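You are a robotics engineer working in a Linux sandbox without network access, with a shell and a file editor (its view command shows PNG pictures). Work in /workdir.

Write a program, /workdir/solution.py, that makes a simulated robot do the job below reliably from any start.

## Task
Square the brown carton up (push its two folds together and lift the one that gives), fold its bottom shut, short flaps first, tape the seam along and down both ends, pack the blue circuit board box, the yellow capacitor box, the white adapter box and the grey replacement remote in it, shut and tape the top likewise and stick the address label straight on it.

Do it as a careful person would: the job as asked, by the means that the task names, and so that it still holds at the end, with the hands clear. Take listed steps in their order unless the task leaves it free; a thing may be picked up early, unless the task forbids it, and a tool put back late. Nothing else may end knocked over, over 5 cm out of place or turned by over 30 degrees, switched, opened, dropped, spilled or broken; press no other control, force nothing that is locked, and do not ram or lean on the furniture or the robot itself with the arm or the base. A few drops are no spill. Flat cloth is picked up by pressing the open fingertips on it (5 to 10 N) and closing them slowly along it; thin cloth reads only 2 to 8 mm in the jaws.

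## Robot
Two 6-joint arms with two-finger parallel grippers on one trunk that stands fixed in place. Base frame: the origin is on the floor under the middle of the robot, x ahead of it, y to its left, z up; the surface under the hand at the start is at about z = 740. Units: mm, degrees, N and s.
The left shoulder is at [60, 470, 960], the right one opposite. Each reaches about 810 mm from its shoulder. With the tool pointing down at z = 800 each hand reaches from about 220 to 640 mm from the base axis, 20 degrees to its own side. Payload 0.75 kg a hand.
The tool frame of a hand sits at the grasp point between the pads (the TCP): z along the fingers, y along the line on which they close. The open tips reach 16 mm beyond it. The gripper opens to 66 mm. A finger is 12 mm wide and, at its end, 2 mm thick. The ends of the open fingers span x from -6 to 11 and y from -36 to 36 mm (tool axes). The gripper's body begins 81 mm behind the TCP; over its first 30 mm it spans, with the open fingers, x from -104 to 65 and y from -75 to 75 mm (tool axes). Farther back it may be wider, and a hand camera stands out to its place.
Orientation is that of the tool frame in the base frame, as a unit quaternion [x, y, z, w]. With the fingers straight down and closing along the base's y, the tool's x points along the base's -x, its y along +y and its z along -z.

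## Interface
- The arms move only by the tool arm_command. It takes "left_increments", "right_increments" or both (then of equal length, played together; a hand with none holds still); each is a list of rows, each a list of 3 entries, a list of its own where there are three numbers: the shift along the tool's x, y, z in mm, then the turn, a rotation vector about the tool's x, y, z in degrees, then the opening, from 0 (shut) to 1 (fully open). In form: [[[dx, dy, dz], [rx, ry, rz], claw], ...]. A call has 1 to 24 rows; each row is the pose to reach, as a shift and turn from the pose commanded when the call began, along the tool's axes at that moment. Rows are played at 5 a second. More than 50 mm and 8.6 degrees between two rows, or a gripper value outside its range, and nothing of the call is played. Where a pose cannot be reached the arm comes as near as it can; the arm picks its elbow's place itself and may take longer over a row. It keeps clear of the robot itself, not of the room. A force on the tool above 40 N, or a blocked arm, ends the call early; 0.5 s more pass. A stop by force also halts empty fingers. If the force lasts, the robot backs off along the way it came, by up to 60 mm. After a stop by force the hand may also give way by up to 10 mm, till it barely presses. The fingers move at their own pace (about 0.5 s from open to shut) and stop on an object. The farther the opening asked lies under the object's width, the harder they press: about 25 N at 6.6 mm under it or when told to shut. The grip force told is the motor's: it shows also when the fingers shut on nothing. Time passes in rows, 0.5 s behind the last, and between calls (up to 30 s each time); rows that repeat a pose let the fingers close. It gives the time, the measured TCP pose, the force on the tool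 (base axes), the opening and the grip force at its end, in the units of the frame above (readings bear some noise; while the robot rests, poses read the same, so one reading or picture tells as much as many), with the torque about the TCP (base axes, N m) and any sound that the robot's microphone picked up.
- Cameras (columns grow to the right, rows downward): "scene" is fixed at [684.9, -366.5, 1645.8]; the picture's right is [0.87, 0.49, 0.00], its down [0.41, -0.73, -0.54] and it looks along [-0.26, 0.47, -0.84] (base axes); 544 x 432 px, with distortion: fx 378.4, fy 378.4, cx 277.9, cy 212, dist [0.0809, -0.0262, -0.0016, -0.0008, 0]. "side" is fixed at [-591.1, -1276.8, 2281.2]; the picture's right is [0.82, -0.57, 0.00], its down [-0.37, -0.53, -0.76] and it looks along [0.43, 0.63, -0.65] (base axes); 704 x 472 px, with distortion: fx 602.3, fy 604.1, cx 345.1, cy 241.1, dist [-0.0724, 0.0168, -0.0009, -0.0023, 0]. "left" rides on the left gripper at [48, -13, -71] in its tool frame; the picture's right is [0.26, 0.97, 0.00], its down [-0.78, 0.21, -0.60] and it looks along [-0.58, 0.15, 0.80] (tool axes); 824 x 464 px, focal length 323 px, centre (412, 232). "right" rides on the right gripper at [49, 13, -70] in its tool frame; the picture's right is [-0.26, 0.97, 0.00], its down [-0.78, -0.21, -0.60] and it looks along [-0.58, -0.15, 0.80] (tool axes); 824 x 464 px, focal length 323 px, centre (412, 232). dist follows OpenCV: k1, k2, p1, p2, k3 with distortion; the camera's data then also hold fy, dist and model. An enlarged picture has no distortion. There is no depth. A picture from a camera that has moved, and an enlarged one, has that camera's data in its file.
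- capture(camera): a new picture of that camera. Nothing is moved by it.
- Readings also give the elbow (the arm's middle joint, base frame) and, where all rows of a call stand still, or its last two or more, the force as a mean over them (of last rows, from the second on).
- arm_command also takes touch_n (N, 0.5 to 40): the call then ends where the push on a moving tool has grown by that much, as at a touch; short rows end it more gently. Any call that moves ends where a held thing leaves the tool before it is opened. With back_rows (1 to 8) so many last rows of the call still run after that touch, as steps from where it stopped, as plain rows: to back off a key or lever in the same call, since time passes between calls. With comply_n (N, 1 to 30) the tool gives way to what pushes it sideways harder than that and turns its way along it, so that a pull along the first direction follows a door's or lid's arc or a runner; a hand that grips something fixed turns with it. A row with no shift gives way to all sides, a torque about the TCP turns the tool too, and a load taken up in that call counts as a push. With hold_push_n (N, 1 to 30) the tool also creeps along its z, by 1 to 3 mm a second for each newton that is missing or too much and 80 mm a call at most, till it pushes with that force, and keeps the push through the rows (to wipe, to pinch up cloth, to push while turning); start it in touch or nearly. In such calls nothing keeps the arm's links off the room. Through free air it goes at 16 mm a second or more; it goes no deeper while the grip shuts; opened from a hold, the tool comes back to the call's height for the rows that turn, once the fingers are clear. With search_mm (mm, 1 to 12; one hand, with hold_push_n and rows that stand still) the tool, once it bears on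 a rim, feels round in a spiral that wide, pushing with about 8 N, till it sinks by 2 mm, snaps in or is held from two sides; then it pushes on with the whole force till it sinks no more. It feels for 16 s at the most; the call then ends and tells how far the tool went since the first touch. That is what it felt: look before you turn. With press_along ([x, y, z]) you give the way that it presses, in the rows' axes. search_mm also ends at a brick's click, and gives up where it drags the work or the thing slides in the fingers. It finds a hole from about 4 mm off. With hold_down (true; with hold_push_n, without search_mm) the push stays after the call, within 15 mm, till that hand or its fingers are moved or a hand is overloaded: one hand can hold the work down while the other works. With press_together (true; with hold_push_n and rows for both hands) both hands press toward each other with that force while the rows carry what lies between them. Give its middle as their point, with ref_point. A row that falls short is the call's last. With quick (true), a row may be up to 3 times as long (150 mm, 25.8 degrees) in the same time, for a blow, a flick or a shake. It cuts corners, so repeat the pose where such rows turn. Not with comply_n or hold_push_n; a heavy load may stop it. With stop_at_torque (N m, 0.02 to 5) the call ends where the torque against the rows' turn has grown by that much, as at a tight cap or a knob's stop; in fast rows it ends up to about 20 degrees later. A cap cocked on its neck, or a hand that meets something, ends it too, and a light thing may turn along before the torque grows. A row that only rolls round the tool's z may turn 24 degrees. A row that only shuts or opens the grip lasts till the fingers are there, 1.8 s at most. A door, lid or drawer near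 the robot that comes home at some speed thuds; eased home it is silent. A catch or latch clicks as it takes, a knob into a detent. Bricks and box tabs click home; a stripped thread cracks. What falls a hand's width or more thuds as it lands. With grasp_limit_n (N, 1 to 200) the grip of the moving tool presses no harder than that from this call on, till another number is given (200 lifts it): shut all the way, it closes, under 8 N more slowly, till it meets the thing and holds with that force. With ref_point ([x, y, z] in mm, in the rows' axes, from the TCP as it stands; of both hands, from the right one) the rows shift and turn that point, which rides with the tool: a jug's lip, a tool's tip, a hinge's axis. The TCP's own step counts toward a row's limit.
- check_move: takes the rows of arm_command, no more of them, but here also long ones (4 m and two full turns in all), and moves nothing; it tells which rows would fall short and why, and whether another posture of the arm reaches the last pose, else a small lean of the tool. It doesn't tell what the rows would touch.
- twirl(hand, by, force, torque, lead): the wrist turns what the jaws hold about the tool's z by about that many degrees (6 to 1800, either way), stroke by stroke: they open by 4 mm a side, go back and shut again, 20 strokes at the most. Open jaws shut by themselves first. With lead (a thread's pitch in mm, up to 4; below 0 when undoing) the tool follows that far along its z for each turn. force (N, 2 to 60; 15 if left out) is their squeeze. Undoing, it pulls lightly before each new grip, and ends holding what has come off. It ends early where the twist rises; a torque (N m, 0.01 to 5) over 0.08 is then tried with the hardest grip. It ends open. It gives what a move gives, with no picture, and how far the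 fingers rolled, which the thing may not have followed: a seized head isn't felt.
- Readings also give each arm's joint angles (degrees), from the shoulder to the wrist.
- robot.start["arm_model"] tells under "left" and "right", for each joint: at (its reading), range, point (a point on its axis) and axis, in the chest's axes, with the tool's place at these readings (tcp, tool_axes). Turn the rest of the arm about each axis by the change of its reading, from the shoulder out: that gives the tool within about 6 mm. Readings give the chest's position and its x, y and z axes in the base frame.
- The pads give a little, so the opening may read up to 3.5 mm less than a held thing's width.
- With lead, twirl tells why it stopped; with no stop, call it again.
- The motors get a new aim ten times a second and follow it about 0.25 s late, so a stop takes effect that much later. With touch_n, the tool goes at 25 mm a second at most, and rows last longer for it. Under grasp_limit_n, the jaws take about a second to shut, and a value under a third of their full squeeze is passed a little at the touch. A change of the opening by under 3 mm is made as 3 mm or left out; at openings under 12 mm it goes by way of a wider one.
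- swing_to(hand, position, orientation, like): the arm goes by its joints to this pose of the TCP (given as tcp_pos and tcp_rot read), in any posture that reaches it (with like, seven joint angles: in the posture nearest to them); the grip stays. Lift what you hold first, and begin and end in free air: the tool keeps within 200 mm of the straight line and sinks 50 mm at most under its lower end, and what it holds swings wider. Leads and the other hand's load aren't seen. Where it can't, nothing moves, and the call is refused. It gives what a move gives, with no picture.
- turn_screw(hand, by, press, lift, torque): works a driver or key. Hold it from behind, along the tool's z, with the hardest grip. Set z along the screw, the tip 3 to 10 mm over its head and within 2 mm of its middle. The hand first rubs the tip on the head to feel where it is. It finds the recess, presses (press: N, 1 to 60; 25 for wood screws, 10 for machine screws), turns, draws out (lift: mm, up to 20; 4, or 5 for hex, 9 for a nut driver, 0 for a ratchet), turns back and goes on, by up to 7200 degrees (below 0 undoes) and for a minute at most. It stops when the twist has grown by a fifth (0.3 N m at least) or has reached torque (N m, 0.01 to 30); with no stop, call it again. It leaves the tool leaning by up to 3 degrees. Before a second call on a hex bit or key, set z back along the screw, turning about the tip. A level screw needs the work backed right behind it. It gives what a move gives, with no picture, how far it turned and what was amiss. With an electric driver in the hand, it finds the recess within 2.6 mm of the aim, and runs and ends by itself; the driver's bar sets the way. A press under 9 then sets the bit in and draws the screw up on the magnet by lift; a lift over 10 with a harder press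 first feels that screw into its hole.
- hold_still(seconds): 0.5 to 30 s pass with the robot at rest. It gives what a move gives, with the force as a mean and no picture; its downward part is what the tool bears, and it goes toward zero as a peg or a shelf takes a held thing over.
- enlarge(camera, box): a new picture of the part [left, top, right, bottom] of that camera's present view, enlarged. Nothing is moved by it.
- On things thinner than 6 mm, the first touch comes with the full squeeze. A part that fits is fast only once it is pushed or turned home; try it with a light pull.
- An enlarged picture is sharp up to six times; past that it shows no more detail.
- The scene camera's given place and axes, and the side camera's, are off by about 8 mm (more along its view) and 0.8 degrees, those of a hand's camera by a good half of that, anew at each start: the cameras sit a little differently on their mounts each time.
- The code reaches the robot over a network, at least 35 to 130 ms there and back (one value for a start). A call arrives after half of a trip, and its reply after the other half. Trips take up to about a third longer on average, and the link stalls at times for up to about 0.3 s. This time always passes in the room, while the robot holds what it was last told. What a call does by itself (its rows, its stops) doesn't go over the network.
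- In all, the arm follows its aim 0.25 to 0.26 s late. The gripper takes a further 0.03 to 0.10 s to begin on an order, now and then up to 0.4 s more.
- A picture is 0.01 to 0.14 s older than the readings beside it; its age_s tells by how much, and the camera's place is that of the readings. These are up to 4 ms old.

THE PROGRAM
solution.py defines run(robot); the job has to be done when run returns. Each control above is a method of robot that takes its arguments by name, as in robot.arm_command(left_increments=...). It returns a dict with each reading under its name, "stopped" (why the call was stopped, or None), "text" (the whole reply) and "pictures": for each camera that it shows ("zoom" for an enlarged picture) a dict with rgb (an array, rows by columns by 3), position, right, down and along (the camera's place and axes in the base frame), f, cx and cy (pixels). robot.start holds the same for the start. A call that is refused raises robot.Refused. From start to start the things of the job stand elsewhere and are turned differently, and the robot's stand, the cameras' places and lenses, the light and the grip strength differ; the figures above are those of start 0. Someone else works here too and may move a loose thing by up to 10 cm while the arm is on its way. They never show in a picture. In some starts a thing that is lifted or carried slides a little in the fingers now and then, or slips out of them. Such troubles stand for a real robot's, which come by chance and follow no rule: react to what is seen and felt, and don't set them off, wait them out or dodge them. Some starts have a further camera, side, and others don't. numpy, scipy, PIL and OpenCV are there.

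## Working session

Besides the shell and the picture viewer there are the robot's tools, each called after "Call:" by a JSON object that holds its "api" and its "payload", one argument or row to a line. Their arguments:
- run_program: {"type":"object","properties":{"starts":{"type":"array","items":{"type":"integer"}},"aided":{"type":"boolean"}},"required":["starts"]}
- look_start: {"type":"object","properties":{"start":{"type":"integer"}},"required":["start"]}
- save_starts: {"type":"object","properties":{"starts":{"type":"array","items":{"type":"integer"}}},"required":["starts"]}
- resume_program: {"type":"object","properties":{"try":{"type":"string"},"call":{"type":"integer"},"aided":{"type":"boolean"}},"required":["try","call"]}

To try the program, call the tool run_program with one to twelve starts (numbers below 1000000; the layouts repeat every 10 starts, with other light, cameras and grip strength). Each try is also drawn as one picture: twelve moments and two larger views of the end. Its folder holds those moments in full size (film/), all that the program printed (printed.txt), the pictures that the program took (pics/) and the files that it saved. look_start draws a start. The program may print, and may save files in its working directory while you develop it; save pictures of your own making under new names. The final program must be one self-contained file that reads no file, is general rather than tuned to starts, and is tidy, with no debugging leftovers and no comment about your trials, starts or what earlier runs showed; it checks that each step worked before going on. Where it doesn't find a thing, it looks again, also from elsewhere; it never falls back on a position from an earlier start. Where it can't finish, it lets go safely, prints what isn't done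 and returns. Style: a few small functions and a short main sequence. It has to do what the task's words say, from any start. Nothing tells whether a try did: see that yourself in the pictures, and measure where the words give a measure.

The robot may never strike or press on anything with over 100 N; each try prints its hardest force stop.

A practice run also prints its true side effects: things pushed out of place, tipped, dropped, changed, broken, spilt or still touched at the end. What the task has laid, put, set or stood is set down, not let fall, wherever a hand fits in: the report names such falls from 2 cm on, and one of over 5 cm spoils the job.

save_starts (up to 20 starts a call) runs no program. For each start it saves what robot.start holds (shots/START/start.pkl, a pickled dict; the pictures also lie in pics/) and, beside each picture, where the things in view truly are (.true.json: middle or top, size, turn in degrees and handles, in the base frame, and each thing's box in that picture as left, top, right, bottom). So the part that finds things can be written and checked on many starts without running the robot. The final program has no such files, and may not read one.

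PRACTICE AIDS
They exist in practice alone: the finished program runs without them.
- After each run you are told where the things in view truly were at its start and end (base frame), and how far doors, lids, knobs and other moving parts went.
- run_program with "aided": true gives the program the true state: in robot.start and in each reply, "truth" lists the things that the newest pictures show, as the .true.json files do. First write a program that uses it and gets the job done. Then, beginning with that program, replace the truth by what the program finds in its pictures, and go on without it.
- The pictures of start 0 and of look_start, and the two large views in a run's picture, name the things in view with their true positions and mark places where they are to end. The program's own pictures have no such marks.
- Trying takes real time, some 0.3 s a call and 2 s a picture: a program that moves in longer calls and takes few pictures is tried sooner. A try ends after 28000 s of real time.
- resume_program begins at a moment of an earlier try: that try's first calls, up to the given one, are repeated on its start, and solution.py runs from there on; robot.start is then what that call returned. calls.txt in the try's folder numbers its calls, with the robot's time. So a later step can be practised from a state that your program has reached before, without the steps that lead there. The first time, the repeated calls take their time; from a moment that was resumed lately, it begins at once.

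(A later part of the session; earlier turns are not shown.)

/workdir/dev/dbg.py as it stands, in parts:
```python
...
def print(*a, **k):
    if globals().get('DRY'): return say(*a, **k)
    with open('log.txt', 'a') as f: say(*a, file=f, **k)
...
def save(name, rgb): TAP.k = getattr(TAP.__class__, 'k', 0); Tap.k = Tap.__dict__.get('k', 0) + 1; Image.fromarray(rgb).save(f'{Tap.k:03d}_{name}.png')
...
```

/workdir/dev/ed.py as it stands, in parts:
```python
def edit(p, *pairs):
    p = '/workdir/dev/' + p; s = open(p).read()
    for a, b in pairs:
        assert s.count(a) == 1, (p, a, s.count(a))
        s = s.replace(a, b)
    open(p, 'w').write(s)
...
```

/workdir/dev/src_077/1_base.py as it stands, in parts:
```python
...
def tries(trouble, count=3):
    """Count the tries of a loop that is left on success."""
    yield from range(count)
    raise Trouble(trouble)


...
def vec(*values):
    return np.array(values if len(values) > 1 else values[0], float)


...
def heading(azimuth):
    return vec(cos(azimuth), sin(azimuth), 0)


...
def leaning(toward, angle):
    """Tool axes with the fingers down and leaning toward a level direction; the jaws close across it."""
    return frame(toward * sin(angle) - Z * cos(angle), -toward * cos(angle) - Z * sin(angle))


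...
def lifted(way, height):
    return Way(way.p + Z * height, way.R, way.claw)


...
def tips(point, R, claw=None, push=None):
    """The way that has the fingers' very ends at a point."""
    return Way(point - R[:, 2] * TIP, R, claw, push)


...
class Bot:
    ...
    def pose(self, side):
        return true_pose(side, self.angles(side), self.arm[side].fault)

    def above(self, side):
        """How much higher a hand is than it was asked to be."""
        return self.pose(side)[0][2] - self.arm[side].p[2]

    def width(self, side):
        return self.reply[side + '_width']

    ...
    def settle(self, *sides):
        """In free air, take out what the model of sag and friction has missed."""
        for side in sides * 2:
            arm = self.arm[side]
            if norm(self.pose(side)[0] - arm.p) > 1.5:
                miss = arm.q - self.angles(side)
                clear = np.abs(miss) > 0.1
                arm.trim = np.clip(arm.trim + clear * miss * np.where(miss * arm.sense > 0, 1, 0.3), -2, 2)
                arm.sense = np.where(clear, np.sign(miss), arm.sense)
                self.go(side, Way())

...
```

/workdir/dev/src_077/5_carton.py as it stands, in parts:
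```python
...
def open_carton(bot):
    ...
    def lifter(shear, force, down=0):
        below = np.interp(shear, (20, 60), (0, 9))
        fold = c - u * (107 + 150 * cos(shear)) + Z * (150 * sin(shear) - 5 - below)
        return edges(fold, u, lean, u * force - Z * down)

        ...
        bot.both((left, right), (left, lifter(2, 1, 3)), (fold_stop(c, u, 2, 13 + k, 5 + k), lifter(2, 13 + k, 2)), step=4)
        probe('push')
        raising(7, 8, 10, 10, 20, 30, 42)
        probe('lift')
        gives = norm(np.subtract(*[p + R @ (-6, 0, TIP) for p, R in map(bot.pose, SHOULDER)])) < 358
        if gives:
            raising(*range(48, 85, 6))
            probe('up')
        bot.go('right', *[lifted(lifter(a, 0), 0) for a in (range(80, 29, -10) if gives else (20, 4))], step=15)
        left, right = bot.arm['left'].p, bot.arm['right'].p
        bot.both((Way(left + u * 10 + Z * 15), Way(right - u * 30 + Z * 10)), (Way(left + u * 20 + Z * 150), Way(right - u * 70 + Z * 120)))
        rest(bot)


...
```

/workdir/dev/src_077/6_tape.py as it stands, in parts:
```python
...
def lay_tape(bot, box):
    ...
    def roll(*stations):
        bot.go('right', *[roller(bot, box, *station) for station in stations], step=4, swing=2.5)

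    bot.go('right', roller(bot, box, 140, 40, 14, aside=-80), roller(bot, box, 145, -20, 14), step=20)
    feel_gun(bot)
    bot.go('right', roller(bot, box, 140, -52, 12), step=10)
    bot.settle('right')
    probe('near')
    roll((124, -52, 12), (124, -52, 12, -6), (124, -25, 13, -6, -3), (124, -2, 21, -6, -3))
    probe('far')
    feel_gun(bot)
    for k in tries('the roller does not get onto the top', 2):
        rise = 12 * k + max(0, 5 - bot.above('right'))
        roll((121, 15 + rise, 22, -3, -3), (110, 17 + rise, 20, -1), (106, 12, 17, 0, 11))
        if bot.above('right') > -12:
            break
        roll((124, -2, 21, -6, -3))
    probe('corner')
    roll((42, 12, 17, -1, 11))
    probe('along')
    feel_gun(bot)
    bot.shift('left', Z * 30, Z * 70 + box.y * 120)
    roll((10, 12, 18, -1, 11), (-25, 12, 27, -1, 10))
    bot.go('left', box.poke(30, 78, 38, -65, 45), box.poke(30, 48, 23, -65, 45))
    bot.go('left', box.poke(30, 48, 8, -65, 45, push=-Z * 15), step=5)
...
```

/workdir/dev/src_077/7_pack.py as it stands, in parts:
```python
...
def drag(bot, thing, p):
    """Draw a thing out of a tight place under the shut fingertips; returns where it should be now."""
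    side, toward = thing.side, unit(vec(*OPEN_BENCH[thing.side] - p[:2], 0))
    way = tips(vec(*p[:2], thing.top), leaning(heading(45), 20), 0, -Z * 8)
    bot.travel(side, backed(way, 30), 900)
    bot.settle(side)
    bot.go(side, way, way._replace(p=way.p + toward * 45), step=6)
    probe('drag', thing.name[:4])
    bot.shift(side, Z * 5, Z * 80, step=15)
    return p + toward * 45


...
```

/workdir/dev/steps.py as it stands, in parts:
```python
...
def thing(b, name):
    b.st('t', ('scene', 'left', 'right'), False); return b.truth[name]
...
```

```bash
cd /workdir/runs && sed -n 140,240p 077_start57/log.txt | cut -c1-190
```

```text
119 1549s remote_r110 [ 388.2 -287.1  759.3  215. ] q0.85 1 | grey r[ 393 -288  749]y-146.0t0
120 1554s remote_r110 [ 388.2 -287.   759.   214.9] q0.80 1 | grey r[ 393 -288  749]y-146.0t0
121 1559s grasp r:e[ 0  3 -1]F[-1 -2  4]w41  c[371 -54 792]y159t90 grey r[ 392 -285  750]y-146.0t0 ft-46 fb90 lb90 w87 bt-45 lt-33
122 1561s remote_r25 [ 386.7 -287.2  836.8  214.2] q0.61 1 | grey r[ 393 -289  828]y-146.0t0
123 1580s down r:e[0 2 0]F[3 2 5]w41  c[371 -54 792]y159t90 blue c[398  17 757]y-110.0t0 yellow[465 -13 762]y-111.0t0 white [328  41 764]y-109.0t0 grey r[397   8 793]y158.0t8 fb90 bb90 lb90 
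-- 14 shut_and_tape
124 1596s box [391.8  21.2 -20.2  93.2 -31.5 -31.9 -42.1 -44.6] q0.75 3 | c[371 -54 792]y159t90 fb90 bb90 w87 lb90 rb90 ft-46 bt-45 lt-33 rt-30
125 1633s box [404.4 -63.6 -25.3  92.9 -29.5 -30.2 -42.9 -43.1] q0.80 3 | c[ 375 -135  792]y154t90 bt-45 w87 lt-33 rt-30 ft-46 bb90 lb90 rb90 fb90
126 1658s ends l:e[-3  2 -5]F[0 4 3]w0 r:e[ 1 -3 -3]F[0 2 7]w0  c[ 375 -135  792]y154t90 rt119 lt121 w87 rb90 lb90 bt-45 ft-46
127 1766s box [405.2 -64.6 -25.4  92.8  81.7  78.3 -42.9 -43.4] q0.90 3 | c[ 375 -135  792]y154t90 rt72 lt74 w88 rb90 lb90 ft-45 bt-45 bb90 fb90
128 1788s wedge l:e[0 2 0]F[-1  2  2]w0 r:e[ -4  -4 -13]F[-7 -9  3]w65  c[ 379 -132  792]y155t90 bt-45 lt110 rt107 fb90 w88 bb90 ft-45 lb90 rb90
129 1792s l68 l:e[ -9   1 -19]F[-6  6  6]w0 r:e[ -2   1 -11]F[-4 -7  1]w64  c[ 381 -128  792]y155t90 bt90 lt108 rt106 w88 fb90 bb90 ft-45 lb90 rb90
130 1800s behind l:e[ 0  1 -3]F[-4  3 17]w0 r:e[-2  0 -2]F[-5 -3  1]w0  c[ 381 -128  792]y155t90 bt90 ft-45 rt90 w88 lt90 bb90 fb90
131 1804s both l:e[ 0  1 -3]F[ 1 -1 15]w0 r:e[-4  2 -3]F[-4 -3 13]w0  c[ 381 -128  792]y155t90 bt90 ft90 rt90 w88 lt90 bb90 fb90
132 1847s box [409.1 -59.4 -25.1  92.6  81.9  84.3  53.8  55.8] q0.92 3 | c[ 381 -128  792]y155t90 bt52 ft52 rt89 lt89 w88 bb90 fb90 lb90
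133 1866s straddle l:e[-1  5 -9]F[ 0 -2 24]w46  rt90 w88 bt90 ft90 rb90 bb90 fb90 lt90 lb90
134 1876s gun [  21.4 -183.2  886.5   19.5] q0.84 1 | red ta[  24 -183  862]y18.0t0
135 1884s lift l:e[-1  5 -8]F[ 0  2 20]w46 ROLLER[-164 -211   26] lean83 tilt85 yaw145 rt90 w88 red ta[  24 -180  887]y19.0t5 bt90 ft90 rb90 bb90 fb90 lt90
136 1893s held [-191.2   32.7   -2.5   -0.6    5.1   -0.3] q0.97 1 | red ta[ 338 -372 1045]y-117.0t54
137 1897s held [-190.7   32.4   -2.1    1.     7.    -0. ] q0.99 1 | red ta[ 562 -135  986]y-14.0t93
138 1901s near l:e[-2  5 -9]F[ 0  0 20]w46 r:e[ 0 -2 -2]F[-8 -6 -6]w22 ROLLER[144 -11 -57] lean12 tilt1 yaw-1 rt90 w88 bt90 ft90 rb90 bb90 fb90 lt90
139 1907s far l:e[-2  5 -9]F[ 0  1 21]w46 r:e[0 3 1]F[15  5 -1]w23 ROLLER[122  -6  -6] lean20 tilt1 yaw1 rt90 w88 bt90 ft90 rb90 bb90 fb90 lt90
140 1907s held [-191.1   34.    -2.4    1.3    7.8    6.8] q0.98 1 | red ta[ 520 -114  995]y-27.0t89
RAISE the roller does not get onto the top ['_run_module_as_main', '_run_code', 'shut_and_tape', 'lay_tape', 'tries']
shut_and_tape: the roller does not get onto the top
WITHDRAW 1917.9 
141 1918s mishap l:e[-2  5 -9]F[-1  2 21]w46 r:e[ 0  0 -6]F[ 4 -4 -4]w22 ROLLER[124 -16 -16] lean19 tilt3 yaw-0 blue c[413 -59 756]y-115.0t0 yellow[476 -93 762]y-115.0t0 white [345 -29 764]y
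TXT 1925.1 heard: snap
142 1930s held [-198.6   34.    -5.    -1.     5.4    0. ] q0.98 1 | red ta[  25 -178  979]y21.0t6
143 1936s laid l:e[-2  5 -8]F[ 0  1 20]w46  rt90 w88 red ta[  24 -178  863]y20.0t1 bt90 ft90 rb90 bb90 fb90 lt90
144 1941s gun [  21.  -179.4  886.4   20.9] q0.85 1 | red ta[  24 -179  862]y20.0t0
145 1966s box [408.  -58.4 -24.9  92.6  91.7  91.1  95.4  90.4] q0.91 3 | c[ 380 -127  792]y155t90 bt90 w88 ft90 lt90 bb90 rb90 fb90 rt90
146 1985s straddle l:e[-3  5 -8]F[-6  5 27]w45  rt90 w88 bt90 ft90 rb90 bb90 fb90 lt90 lb90
147 1995s gun [  21.1 -179.9  886.6   20.7] q0.84 1 | red ta[  24 -179  862]y20.0t0
148 2003s lift l:e[-3  5 -9]F[-5  6 23]w45 ROLLER[-167 -210   11] lean78 tilt81 yaw116 c[ 380 -127  792]y155t90 rt90 w88 red ta[  23 -179  884]y20.0t9 bt90 ft90 rb90 bb90 fb90
149 2013s held [-192.8   33.     0.    -0.1    7.3   -0.2] q0.98 1 | red ta[ 336 -366 1043]y-117.0t56
150 2017s held [-193.    32.7    0.8    0.6    7.9    0.1] q0.99 1 | red ta[ 559 -131  990]y-15.0t92
151 2020s near l:e[-2  5 -8]F[-4  5 22]w45 r:e[ 1 -1 -3]F[ 9  6 -4]w22 ROLLER[143  -7 -57] lean12 tilt0 yaw-2 rt90 w88 bt90 ft90 rb90 bb90 fb90 lt90
152 2026s far l:e[-3  5 -8]F[-2  5 23]w45 r:e[-1  3  3]F[12  5  0]w23 ROLLER[120  -3  -2] lean19 tilt-0 yaw0 rt90 w88 bt90 ft90 rb90 bb90 fb90 lt90
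153 2026s held [-191.9   34.4    0.     1.6    9.1    6.6] q0.98 1 | red ta[ 518 -112  999]y-24.0t91
154 2029s corner l:e[-2  5 -8]F[-6  6 23]w45 r:e[  6  -6 -11]F[-1 -6 -4]w22 ROLLER[121 -21  -5] lean17 tilt4 yaw2 rt90 w88 bt90 ft90 rb90 bb90 fb90 lt90
155 2033s along l:e[-2  5 -8]F[-3  4 20]w45 r:e[ 1 -2 -4]F[8 6 7]w24 ROLLER[ 71 -36   9] lean23 tilt10 yaw6 rt90 w88 bt90 ft90 rb90 bb90 fb90 lt90
156 2033s held [-196.2   33.    -1.7   -3.4    5.9    8.5] q0.95 1 | red ta[ 463  -95 1006]y-43.0t80
TXT 2041.5 heard: snap
157 2059s held [-194.8   32.1    2.9   -0.1  -13.4   -0.6] q0.95 1 | red ta[203  21 995]y-48.0t84
158 2062s edge l:e[ 1  3 -2]F[ 0  2 18]w0 r:e[1 1 0]F[-3 10 -8]w22 ROLLER[-129    0  -13] lean56 tilt-1 yaw-1 c[ 380 -127  792]y155t90 bt90 lt90 w88 ft90 rt90 bb90 lb90
159 2064s touch l:e[ 1  3 -2]F[ 1  1 17]w0 r:e[-6  2  3]F[-5 11 -7]w22 ROLLER[-128    1  -16] lean54 tilt-1 yaw0 c[ 380 -127  792]y155t90 bt90 lt90 w88 ft90 rt90 bb90 lb90
160 2065s press l:e[ 1  3 -2]F[ 1  0 17]w0 r:e[0 0 4]F[-3 -7 -3]w24 ROLLER[-130   -6  -23] lean50 tilt-2 yaw-4 c[ 380 -127  792]y155t90 bt90 lt90 w88 ft90 rt90 bb90 lb90
161 2067s down l:e[ 1  3 -2]F[ 1  0 17]w0 r:e[0 0 6]F[-4  4  0]w24 ROLLER[-129   -9  -49] lean51 tilt-2 yaw-6 c[ 380 -127  792]y155t90 bt90 lt90 w88 ft90 rt90 bb90 lb90
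TXT 2072.5 heard: snap
162 2075s cut l:e[ 2  3 -2]F[-1  1 18]w0 r:e[-1  0  7]F[-1  9 -3]w24 ROLLER[-145   -4  -44] lean12 tilt0 yaw-3 c[ 380 -127  792]y155t90 bt90 lt90 w88 ft90 rt90 bb90 lb90
163 2088s held [-202.    33.4   -1.4   -1.5    6.    -0.6] q0.98 1 | red ta[  31 -175  970]y20.0t6
164 2095s laid l:e[ 2 -2  6]F[ 4 -3 -2]w0  c[ 380 -126  792]y155t90 bt90 red ta[  23 -180  865]y19.0t1 lt90 ft90 w88 rt90 bb90 lb90
165 2100s gun [  19.2 -181.3  887.3   20.2] q0.84 1 | red ta[  23 -181  862]y19.0t0
166 2116s box [409.1 -58.  -25.3  92.6  93.3  88.2  95.9  90.8] q0.91 3 | c[ 380 -126  792]y155t90 bt90 w88 ft90 lt90 fb90 rt90
tape [-11.6   0.2   0.5   9.1]
167 2116s tape [0.] q0.00 1 | 
tape [-4.7  0.6  0.8 19.1]
168 2116s tape [0.] q0.00 1 | 
tape [-1.  -0.7 -0.5 19.2]
169 2116s tape [0.] q0.00 1 | 
tape [13.1 13.6 15.  19.6]
170 2122s tape [0.] q0.00 1 | 
tape [11.3 11.7 11.9 12.5]
171 2128s tape [0.] q0.00 1 | 
RAISE the tape is not seen all along the seam and down both ends ['_run_module_as_main', '_run_code', 'shut_and_tape']
shut_and_tape: the tape is not seen all along the seam and down both ends
WITHDRAW 2137.7 
172 2138s mishap l:e[0 2 5]F[ 4 -1  0]w66  c[ 380 -126  792]y155t90 blue c[413 -57 756]y-115.0t0 yellow[476 -92 762]y-116.0t0 white [345 -28 764]y-114.0t0 grey r[411 -67 789]y154.0t2 addres[
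173 2148s box [409.  -57.9 -24.9  92.7  95.3  90.7  96.9  91.7] q0.91 3 | c[ 380 -126  792]y155t90 bt90 w88 rt90
174 2167s straddle l:e[-4  5 -8]F[-5  4 22]w46  rt90 w88 bt90 ft90 rb90 bb90 fb90 lt90 lb90
175 2177s gun [  19.6 -181.   886.2   20.2] q0.84 1 | red ta[  22 -180  862]y19.0t0
176 2185s lift l:e[-3  5 -9]F[-4  6 22]w46 ROLLER[-167 -212   13] lean79 tilt82 yaw133 rt90 w88 red ta[  23 -181  882]y20.0t8 bt90 ft90 rb90 bb90 fb90 lt90
177 2194s held [-191.8   32.5   -0.9   -0.1    6.6   -0.4] q0.98 1 | red ta[ 335 -367 1044]y-117.0t56
178 2199s held [-193.5   33.    -0.     0.2    7.1   -0.1] q0.99 1 | red ta[ 560 -130  987]y-14.0t93
179 2202s near l:e[-3  5 -8]F[-4  6 21]w46 r:e[ 0 -1 -1]F[ 2  1 -1]w22 ROLLER[141  -6 -54] lean12 tilt-0 yaw-1 rt90 w88 bt90 ft90 rb90 bb90 fb90 lt90
180 2208s far l:e[-3  5 -8]F[-5  5 22]w46 r:e[-2  4  4]F[12  4 -1]w23 ROLLER[117   1  -1] lean19 tilt-1 yaw-0 rt90 w88 bt90 ft90 rb90 bb90 fb90 lt90
181 2208s held [-193.4   34.2   -0.4    1.2    8.4    6.6] q0.99 1 | red ta[ 519 -110  999]y-23.0t91
182 2210s corner l:e[-3  5 -8]F[-2  4 19]w46 r:e[-1  1 -2]F[-7 -4  5]w22 ROLLER[106  -9   7] lean16 tilt1 yaw-2 rt90 w88 bt90 ft90 rb90 bb90 fb90 lt90
183 2214s along l:e[-3  5 -9]F[-4  6 20]w46 r:e[ 1 -2 -2]F[5 5 6]w22 ROLLER[ 42 -10   7] lean15 tilt1 yaw-2 rt90 w88 bt90 ft90 rb90 bb90 fb90 lt90
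184 2214s held [-195.1   33.    -0.9    0.8    7.1    0.3] q0.98 1 | red ta[ 459  -89 1006]y-30.0t89
185 2240s held [-195.7   31.9   -1.9    0.8    8.3    0.1] q0.98 1 | red ta[214  35 995]y-23.0t92
186 2245s edge l:e[ 1  1 -1]F[ 3 -1 18]w0 r:e[-1  0 -2]F[  1 -11  -5]w22 ROLLER[-131   -5  -14] lean56 tilt1 yaw-1 c[ 381 -128  792]y155t90 bt90 lt90 w88 ft90 rt90 bb90 lb90
187 2246s touch l:e[ 1  1 -1]F[ 3 -2 18]w0 r:e[-7  3 -6]F[-6 13 -6]w22 ROLLER[-130   -5  -24] lean54 tilt1 yaw-1 c[ 381 -128  792]y155t90 bt90 lt90 w88 ft90 rt90 bb90 lb90
188 2247s press l:e[ 1  1 -1]F[ 2 -4 16]w0 r:e[-5  3 -5]F[-6 -6 -4]w23 ROLLER[-128   -6  -26] lean53 tilt2 yaw-1 c[ 381 -128  792]y155t90 bt90 lt90 w88 ft90 rt90 bb90 lb90
189 2249s down l:e[ 1  1 -1]F[ 4 -2 18]w0 r:e[-6  2 -1]F[-10   6   0]w23 ROLLER[-128   -6  -49] lean54 tilt1 yaw-1 c[ 381 -128  792]y155t90 bt90 lt90 w88 ft90 rt90 bb90 lb90
TXT 2254.8 heard: snap
190 2257s cut l:e[ 1  1 -2]F[ 1 -1 18]w0 r:e[-3  5  5]F[-4 12  1]w23 ROLLER[-143    3  -46] lean14 tilt0 yaw1 c[ 381 -128  792]y155t90 bt90 lt90 w88 ft90 rt90 bb90 lb90
191 2271s held [-198.9   34.2   -1.6   -0.9    7.    -0.1] q0.98 1 | red ta[  25 -178  966]y20.0t8
192 2278s laid l:e[ 2 -2  5]F[ 4 -3 -2]w0  c[ 381 -127  792]y155t90 red ta[  24 -179  864]y19.0t1 bt90 lt90 ft90 w88 rt90 bb90 lb90
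193 2282s gun [  20.3 -180.1  886.8   20.5] q0.84 1 | red ta[  23 -180  862]y20.0t0
194 2298s box [409.1 -57.8 -25.2  92.5  92.5  89.1  93.7  89.2] q0.91 3 | c[ 381 -127  792]y155t90 bt90 w88 ft90 lt90 fb90 rt90
tape [ 3.6 17.9 18.4 19.2]
195 2298s tape [0.] q0.00 1 | 
tape [ 0.3 12.1 16.7 18.5]
196 2298s tape [0.] q0.00 1 | 
tape [17.2 17.5 17.8 18.9]
197 2298s tape [0.] q0.00 1 | 
tape [12.6 14.  14.6 16.4]
198 2305s tape [0.] q0.00 1 | 
tape [11.3 11.5 11.7 12.1]
```

```bash
cd /workdir/runs && sed -n 40,76p 077_start51/log.txt | cut -c1-190; for d in 077_start*; do echo -n "$d: "; grep -h " corner " $d/log.txt | sed -E 's/.*r:e(\[[^]]*\]).*/\1/' | tr '\n' ' '; echo; done
```

```text
32 746s straddle l:e[ 0  3 -5]F[-2 -3 24]w46  c[ 361 -133  866]y-25t90 lb90 w88 bb90 fb90 rb93 ft3
33 756s gun [  18.1 -178.1  889.8   21. ] q0.84 2 | red ta[  16 -176  862]y21.0t0
34 765s lift l:e[ 0  3 -5]F[ 0  0 23]w46 ROLLER[-159 -197  -57] lean80 tilt83 yaw147 c[ 361 -133  866]y-25t90 lb90 w87 red ta[  16 -179  883]y21.0t7 bb90 fb90 rb93
35 775s held [-195.3   33.2   -1.8   -1.2    5.5   -0.4] q0.98 1 | red ta[ 325 -362 1042]y-115.0t56
36 779s held [-195.4   32.4    0.2   -0.     6.    -0. ] q0.98 1 | red ta[ 540 -129 1065]y-11.0t94
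37 783s near l:e[ 0  4 -5]F[-1  0 23]w46 r:e[ 0 -1 -3]F[-10  -8  -8]w22 ROLLER[144   4 -56] lean12 tilt-1 yaw-1 c[ 361 -133  866]y-25t90 lb91 w87 bb90 fb90 rb93
38 788s far l:e[-2  3 -5]F[-3  2 24]w46 r:e[ 3  0 -2]F[16  6  2]w23 ROLLER[128  10  -6] lean21 tilt-2 yaw-2 c[ 360 -133  867]y-25t90 lb91 w87 bb90 fb90 rb92
39 788s held [-193.1   34.2   -0.9    1.5    7.3    6.4] q0.98 1 | red ta[ 506 -113 1070]y-21.0t92
40 792s corner l:e[ 0  4 -5]F[-3  3 23]w46 r:e[ 7 -5 -8]F[ 5 -1  2]w22 ROLLER[125  -5  -4] lean18 tilt2 yaw1 c[ 361 -132  866]y-25t90 lb91 w87 bb90 fb90 rb92
41 796s along l:e[-9  0 -5]F[-10   4  26]w46 r:e[ 22 -16 -22]F[22  4  1]w26 ROLLER[127 -29  -3] lean31 tilt14 yaw11 c[ 354 -136  868]y-25t89 lb91 w87 bb90 fb90 rb92 bt-5
42 796s held [-200.2   32.9   -2.4   -6.     6.7   11.9] q0.95 1 | red ta[ 475 -108 1067]y-38.0t76
TXT 799.4 heard: snap
43 823s held [-204.3   31.4   -2.4   -2.2    2.3   -0.9] q0.96 1 | red ta[ 194   28 1062]y-26.0t95
44 827s edge l:e[ -5   8 -33]F[-2  2  2]w0 r:e[-1  0  6]F[ 0  0 -3]w22 ROLLER[ -4 -97   0] lean56 tilt-4 yaw-29 c[288  22 864]y4t91 w88 rb92 lb90 fb90 bb90
45 829s touch l:e[ -5   8 -33]F[-1  0  0]w0 r:e[0 0 6]F[-3 11  1]w22 ROLLER[ -1 -99  -1] lean57 tilt-4 yaw-27 c[298  20 866]y4t90 w88 rb92 fb90 lb90 bb90
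46 830s press l:e[ -5   8 -34]F[-1  1  1]w0 r:e[ 9 -4 -1]F[ 0  0 -2]w22 ROLLER[  23 -115   -1] lean59 tilt-2 yaw-27 c[285  22 864]y3t91 w88 rb92 lb90 fb90 bb90
47 832s down l:e[ -5   8 -34]F[-1  1  1]w0 r:e[10 -5  0]F[-1  3  1]w22 ROLLER[  24 -120  -28] lean59 tilt-3 yaw-28 c[285  27 864]y3t91 w88 lb90 fb90 rb92 bb90
48 840s cut l:e[ -5   8 -35]F[-1  0  1]w0 r:e[ 4 -1 -3]F[ 2  6 -4]w22 ROLLER[  14 -111  -48] lean20 tilt-4 yaw-30 c[284  31 863]y3t91 w88 rb92 fb90 bb90 lb90
49 855s held [-204.3   33.    -2.7   -2.5    4.5   -0.7] q0.98 1 | red ta[  24 -179  963]y20.0t6
50 861s laid l:e[ 1 -2  5]F[ 3 -3 -2]w0  c[284  44 863]y2t91 red ta[  16 -178  864]y20.0t1 w88 rb92 fb90 bb90 lb90
51 866s gun [  18.8 -180.6  889.8   20.6] q0.88 2 | red ta[  16 -179  862]y20.0t0
52 882s box [294.6 111.6   7.3  87.7  73.1  90.4  96.2  95.1] q0.86 3 | c[284  44 863]y3t91 bb90 rb92 w88 fb90 lb90
tape [-1.3 -0.2  0.1 19.5]
53 882s tape [0.] q0.00 1 | 
tape [-11.2  -7.3  -4.5  11.8]
54 882s tape [0.] q0.00 1 | 
tape [-5.2 -1.7 -0.2  8.4]
55 882s tape [0.] q0.00 1 | 
tape [-4.9  0.2  1.6  6.6]
56 892s tape [0.] q0.00 1 | 
tape [-0.   0.1  0.3 10.5]
57 899s tape [0.] q0.00 1 | 
RAISE the tape is not seen all along the seam and down both ends ['_run_module_as_main', '_run_code', 'shut_and_tape']
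shut_and_tape: the tape is not seen all along the seam and down both ends
WITHDRAW 913.9 
58 914s mishap l:e[ 1 -1  4]F[-3  1 -2]w66  c[284  44 863]y3t91 blue c[373 432 753]y-88.0t0 yellow[481 403 755]y22.0t0 white [512 499 757]y15.0t0 grey r[ 482 -283  749]y-173.0t0 addres[688 4
59 925s box [293.3 115.7   4.6  88.3  74.2  89.7  94.7  94.6] q0.89 3 | c[284  44 863]y3t91 rb92 bb89 w88 fb89 lb90
077_start41: [-2 -1 -3] [ 0  1 -3] 
077_start44: [-4  1 -3] [-3  2 -3] 
077_start50: [-1  0 -2] [-1  0 -3] 
077_start51: [ 7 -5 -8] [0 1 0] [-1 -1 -1] 
077_start52: [ 0  1 -1] [ 0 -1 -1] 
077_start53: [-2  0  0] [ 0  0 -1] 
077_start54: [ 0  2 -5] [ 0 -4 -4] 
077_start55: [ 1 -1 -2] [-1  0  1] 
077_start56: [ 0  1 -4] [-2  0 -4] 
077_start57: [-3 -1 -4] [  6  -6 -11] [-1  1 -2] 
077_start58: [-1  0  2] [0 1 2] 
077_start59: [-1  1 -2] [-1  1 -1] 
```

```bash
cd /workdir/dev; python3 -c "
from PIL import Image
import numpy as np
fs=['../runs/077_start57/139_far.jpg','../runs/077_start57/141_mishap.jpg','../runs/077_start57/154_corner.jpg','../runs/077_start51/040_corner.jpg']
ims=[Image.open(f) for f in fs]; print([i.size for i in ims])
W=700
m=Image.new('RGB',(2*W,2*W))
for k,i in enumerate(ims): m.paste(i.resize((W,W*i.size[1]//i.size[0]),Image.LANCZOS),((k%2)*W,(k//2)*W))
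m.save('/tmp/m.png')
"
```

```text
[(544, 435), (544, 435), (544, 435), (544, 435)]
```

View /tmp/m.png

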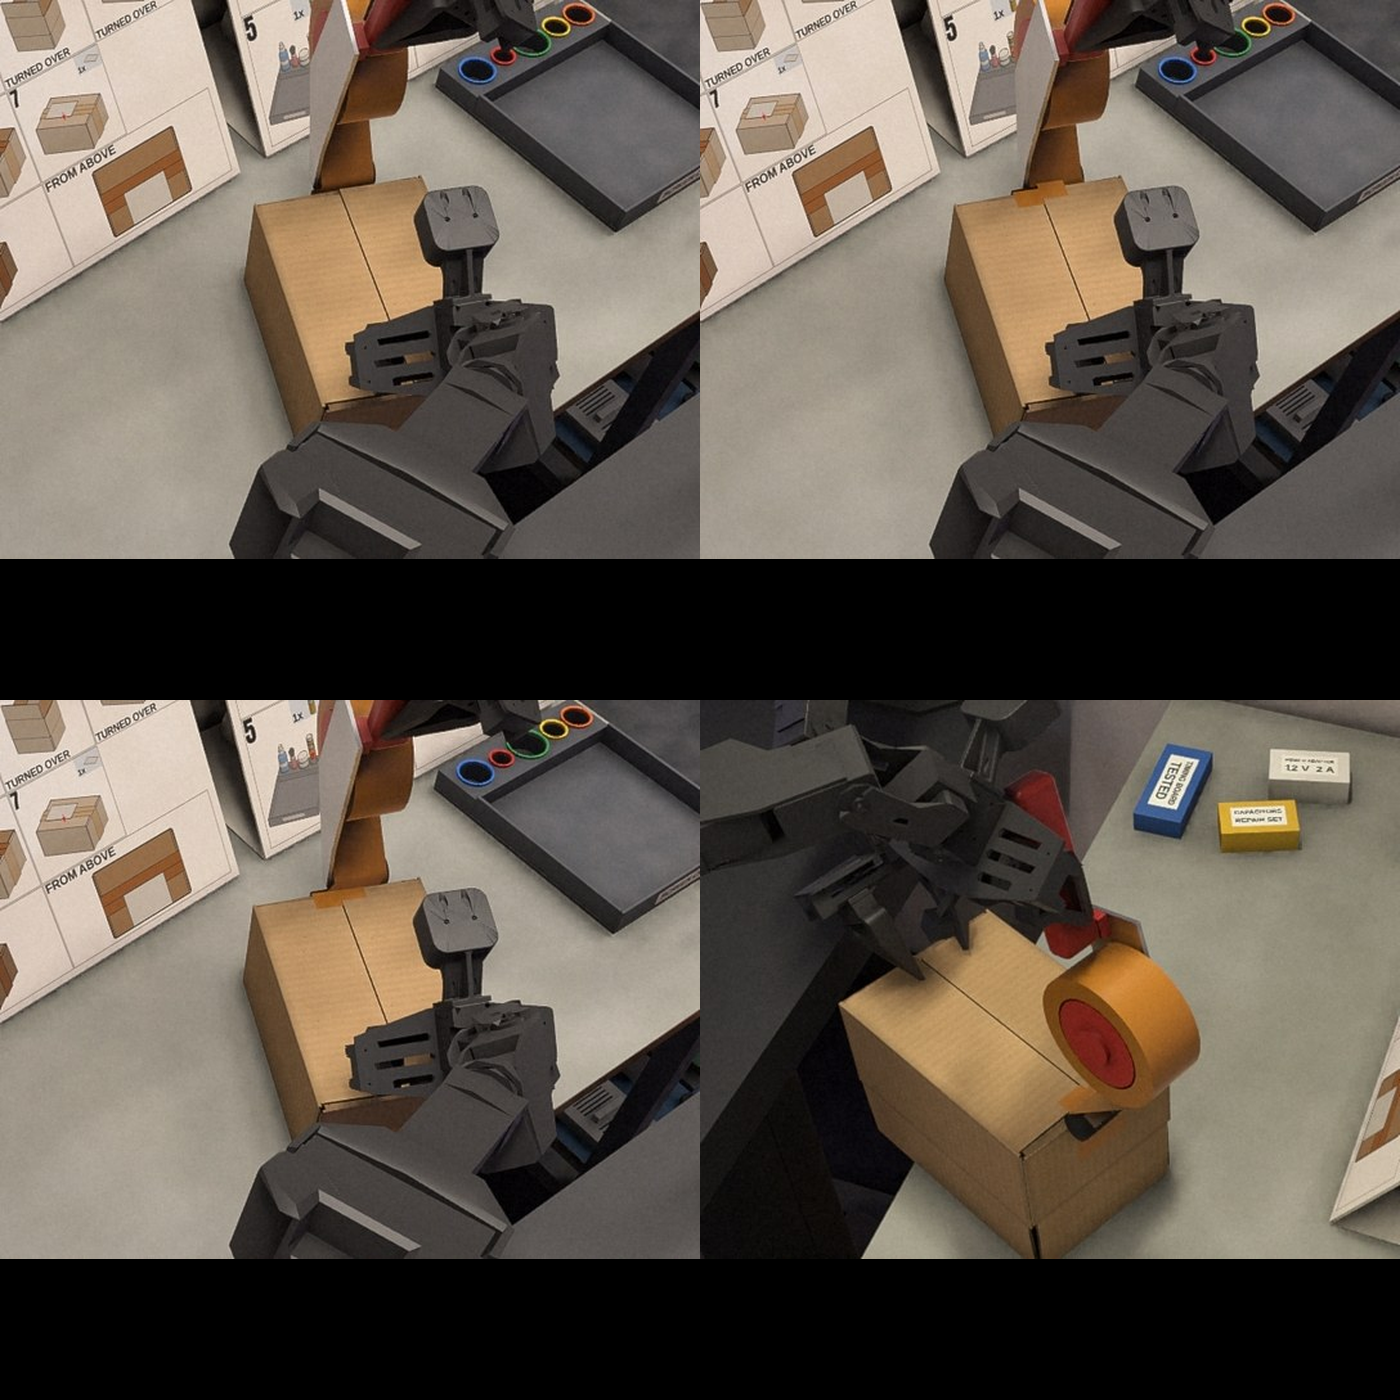

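```bash
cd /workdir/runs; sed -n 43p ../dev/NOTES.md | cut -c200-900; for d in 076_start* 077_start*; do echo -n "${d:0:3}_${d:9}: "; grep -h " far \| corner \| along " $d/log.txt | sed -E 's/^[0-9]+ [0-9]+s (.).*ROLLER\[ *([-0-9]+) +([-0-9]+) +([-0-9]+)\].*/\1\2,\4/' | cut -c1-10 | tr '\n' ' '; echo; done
```

```text
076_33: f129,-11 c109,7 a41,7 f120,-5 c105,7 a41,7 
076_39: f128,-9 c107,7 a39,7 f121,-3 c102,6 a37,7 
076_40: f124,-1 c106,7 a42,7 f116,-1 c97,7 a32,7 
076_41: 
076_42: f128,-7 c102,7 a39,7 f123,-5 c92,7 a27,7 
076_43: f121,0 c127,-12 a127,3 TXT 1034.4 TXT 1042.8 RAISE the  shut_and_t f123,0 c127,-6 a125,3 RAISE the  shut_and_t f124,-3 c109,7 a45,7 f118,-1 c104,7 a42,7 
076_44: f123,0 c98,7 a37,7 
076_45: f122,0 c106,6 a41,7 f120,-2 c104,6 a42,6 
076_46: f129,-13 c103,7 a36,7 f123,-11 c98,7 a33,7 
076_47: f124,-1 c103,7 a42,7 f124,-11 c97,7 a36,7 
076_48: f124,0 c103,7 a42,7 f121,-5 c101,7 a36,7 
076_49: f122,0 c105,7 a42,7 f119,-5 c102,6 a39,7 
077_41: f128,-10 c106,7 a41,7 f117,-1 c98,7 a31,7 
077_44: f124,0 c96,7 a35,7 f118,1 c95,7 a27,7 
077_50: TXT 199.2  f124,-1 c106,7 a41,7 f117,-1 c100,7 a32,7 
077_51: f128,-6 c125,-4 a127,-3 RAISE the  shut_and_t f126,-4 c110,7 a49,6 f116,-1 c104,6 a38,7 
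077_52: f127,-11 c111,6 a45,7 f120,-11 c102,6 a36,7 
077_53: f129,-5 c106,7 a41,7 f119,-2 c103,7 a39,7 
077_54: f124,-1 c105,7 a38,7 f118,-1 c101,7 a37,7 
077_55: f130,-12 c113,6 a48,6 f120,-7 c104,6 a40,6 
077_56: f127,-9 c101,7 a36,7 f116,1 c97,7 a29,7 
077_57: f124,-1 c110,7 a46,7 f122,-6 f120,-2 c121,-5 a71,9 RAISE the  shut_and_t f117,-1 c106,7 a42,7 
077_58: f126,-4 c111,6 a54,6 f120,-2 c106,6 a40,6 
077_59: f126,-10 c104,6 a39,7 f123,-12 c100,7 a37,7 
```

```bash
cd /workdir/dev && for d in ../runs/076_start*; do grep -h " corner " $d/log.txt | sed -E 's/.*r:e(\[[^]]*\]).*/\1/' | tr '\n' ' '; done; echo; python3 - <<'E'
from ed import edit
edit('src/6_tape.py',
("""    for k in tries('the roller does not get onto the top', 2):
        rise = 12 * k + max(0, 5 - bot.above('right'))
        roll((121, 15 + rise, 22, -3, -3), (110, 17 + rise, 20, -1), (106, 12, 17, 0, 11))
        if bot.above('right') > -12:
            break
""","""    for k in tries('the roller does not stay on the top'):
        rise, x = 8 * k + max(0, 5 - bot.above('right')), 108 - 8 * k
        roll((121, 15 + rise, 22, -3, -3), (x, 17 + rise, 20, -1), (x - 6, 12, 17, -1, 5), (x - 15, 12, 17, -1, 11))
        if bot.miss('right') < 10:
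            break
"""))
edit('src/1_base.py',
("""    def width(self, side):
""","""    def miss(self, side):
        \"\"\"How far a hand is from where it was asked to be.\"\"\"
        return norm(self.pose(side)[0] - self.arm[side].p)

    def width(self, side):
"""),
("if norm(self.pose(side)[0] - arm.p) > 1.5:", "if self.miss(side) > 1.5:"))
edit('src/5_carton.py', ("lifted(lifter(a, 0), 0)", "lifter(a, 0)"))
edit('src/7_pack.py', ("way = tips(vec(*p[:2], thing.top), leaning(heading(45), 20), 0, -Z * 8)", "way = tips(vec(*p[:2], thing.top - 3), leaning(heading(45), 20), 0, -Z * 8)"))
E
./mk2.py x2.py && timeout 500 ./dry2.py 2>&1 | tail -8 | cut -c1-200
```

```text
[ 0 -1 -2] [0 0 1] [ 1 -1 -5] [ 0 -1 -2] [ 0 -1 -3] [-2 -1 -2] [-1  1 -1] [-2  0  2] [  7  -6 -22] [  7  -6 -16] [-2  1  1] [1 2 1] [-1  0 -4] [-2  0 -2] [-2  1  2] [0 1 0] [ 0 -1 -2] [-3  0 -2] [-3  0  0] [-1  0 -2] [-1  0  0] [-2 -1 -2] [-1 -1  0] 
 dry done 516 calls 1256 s
```

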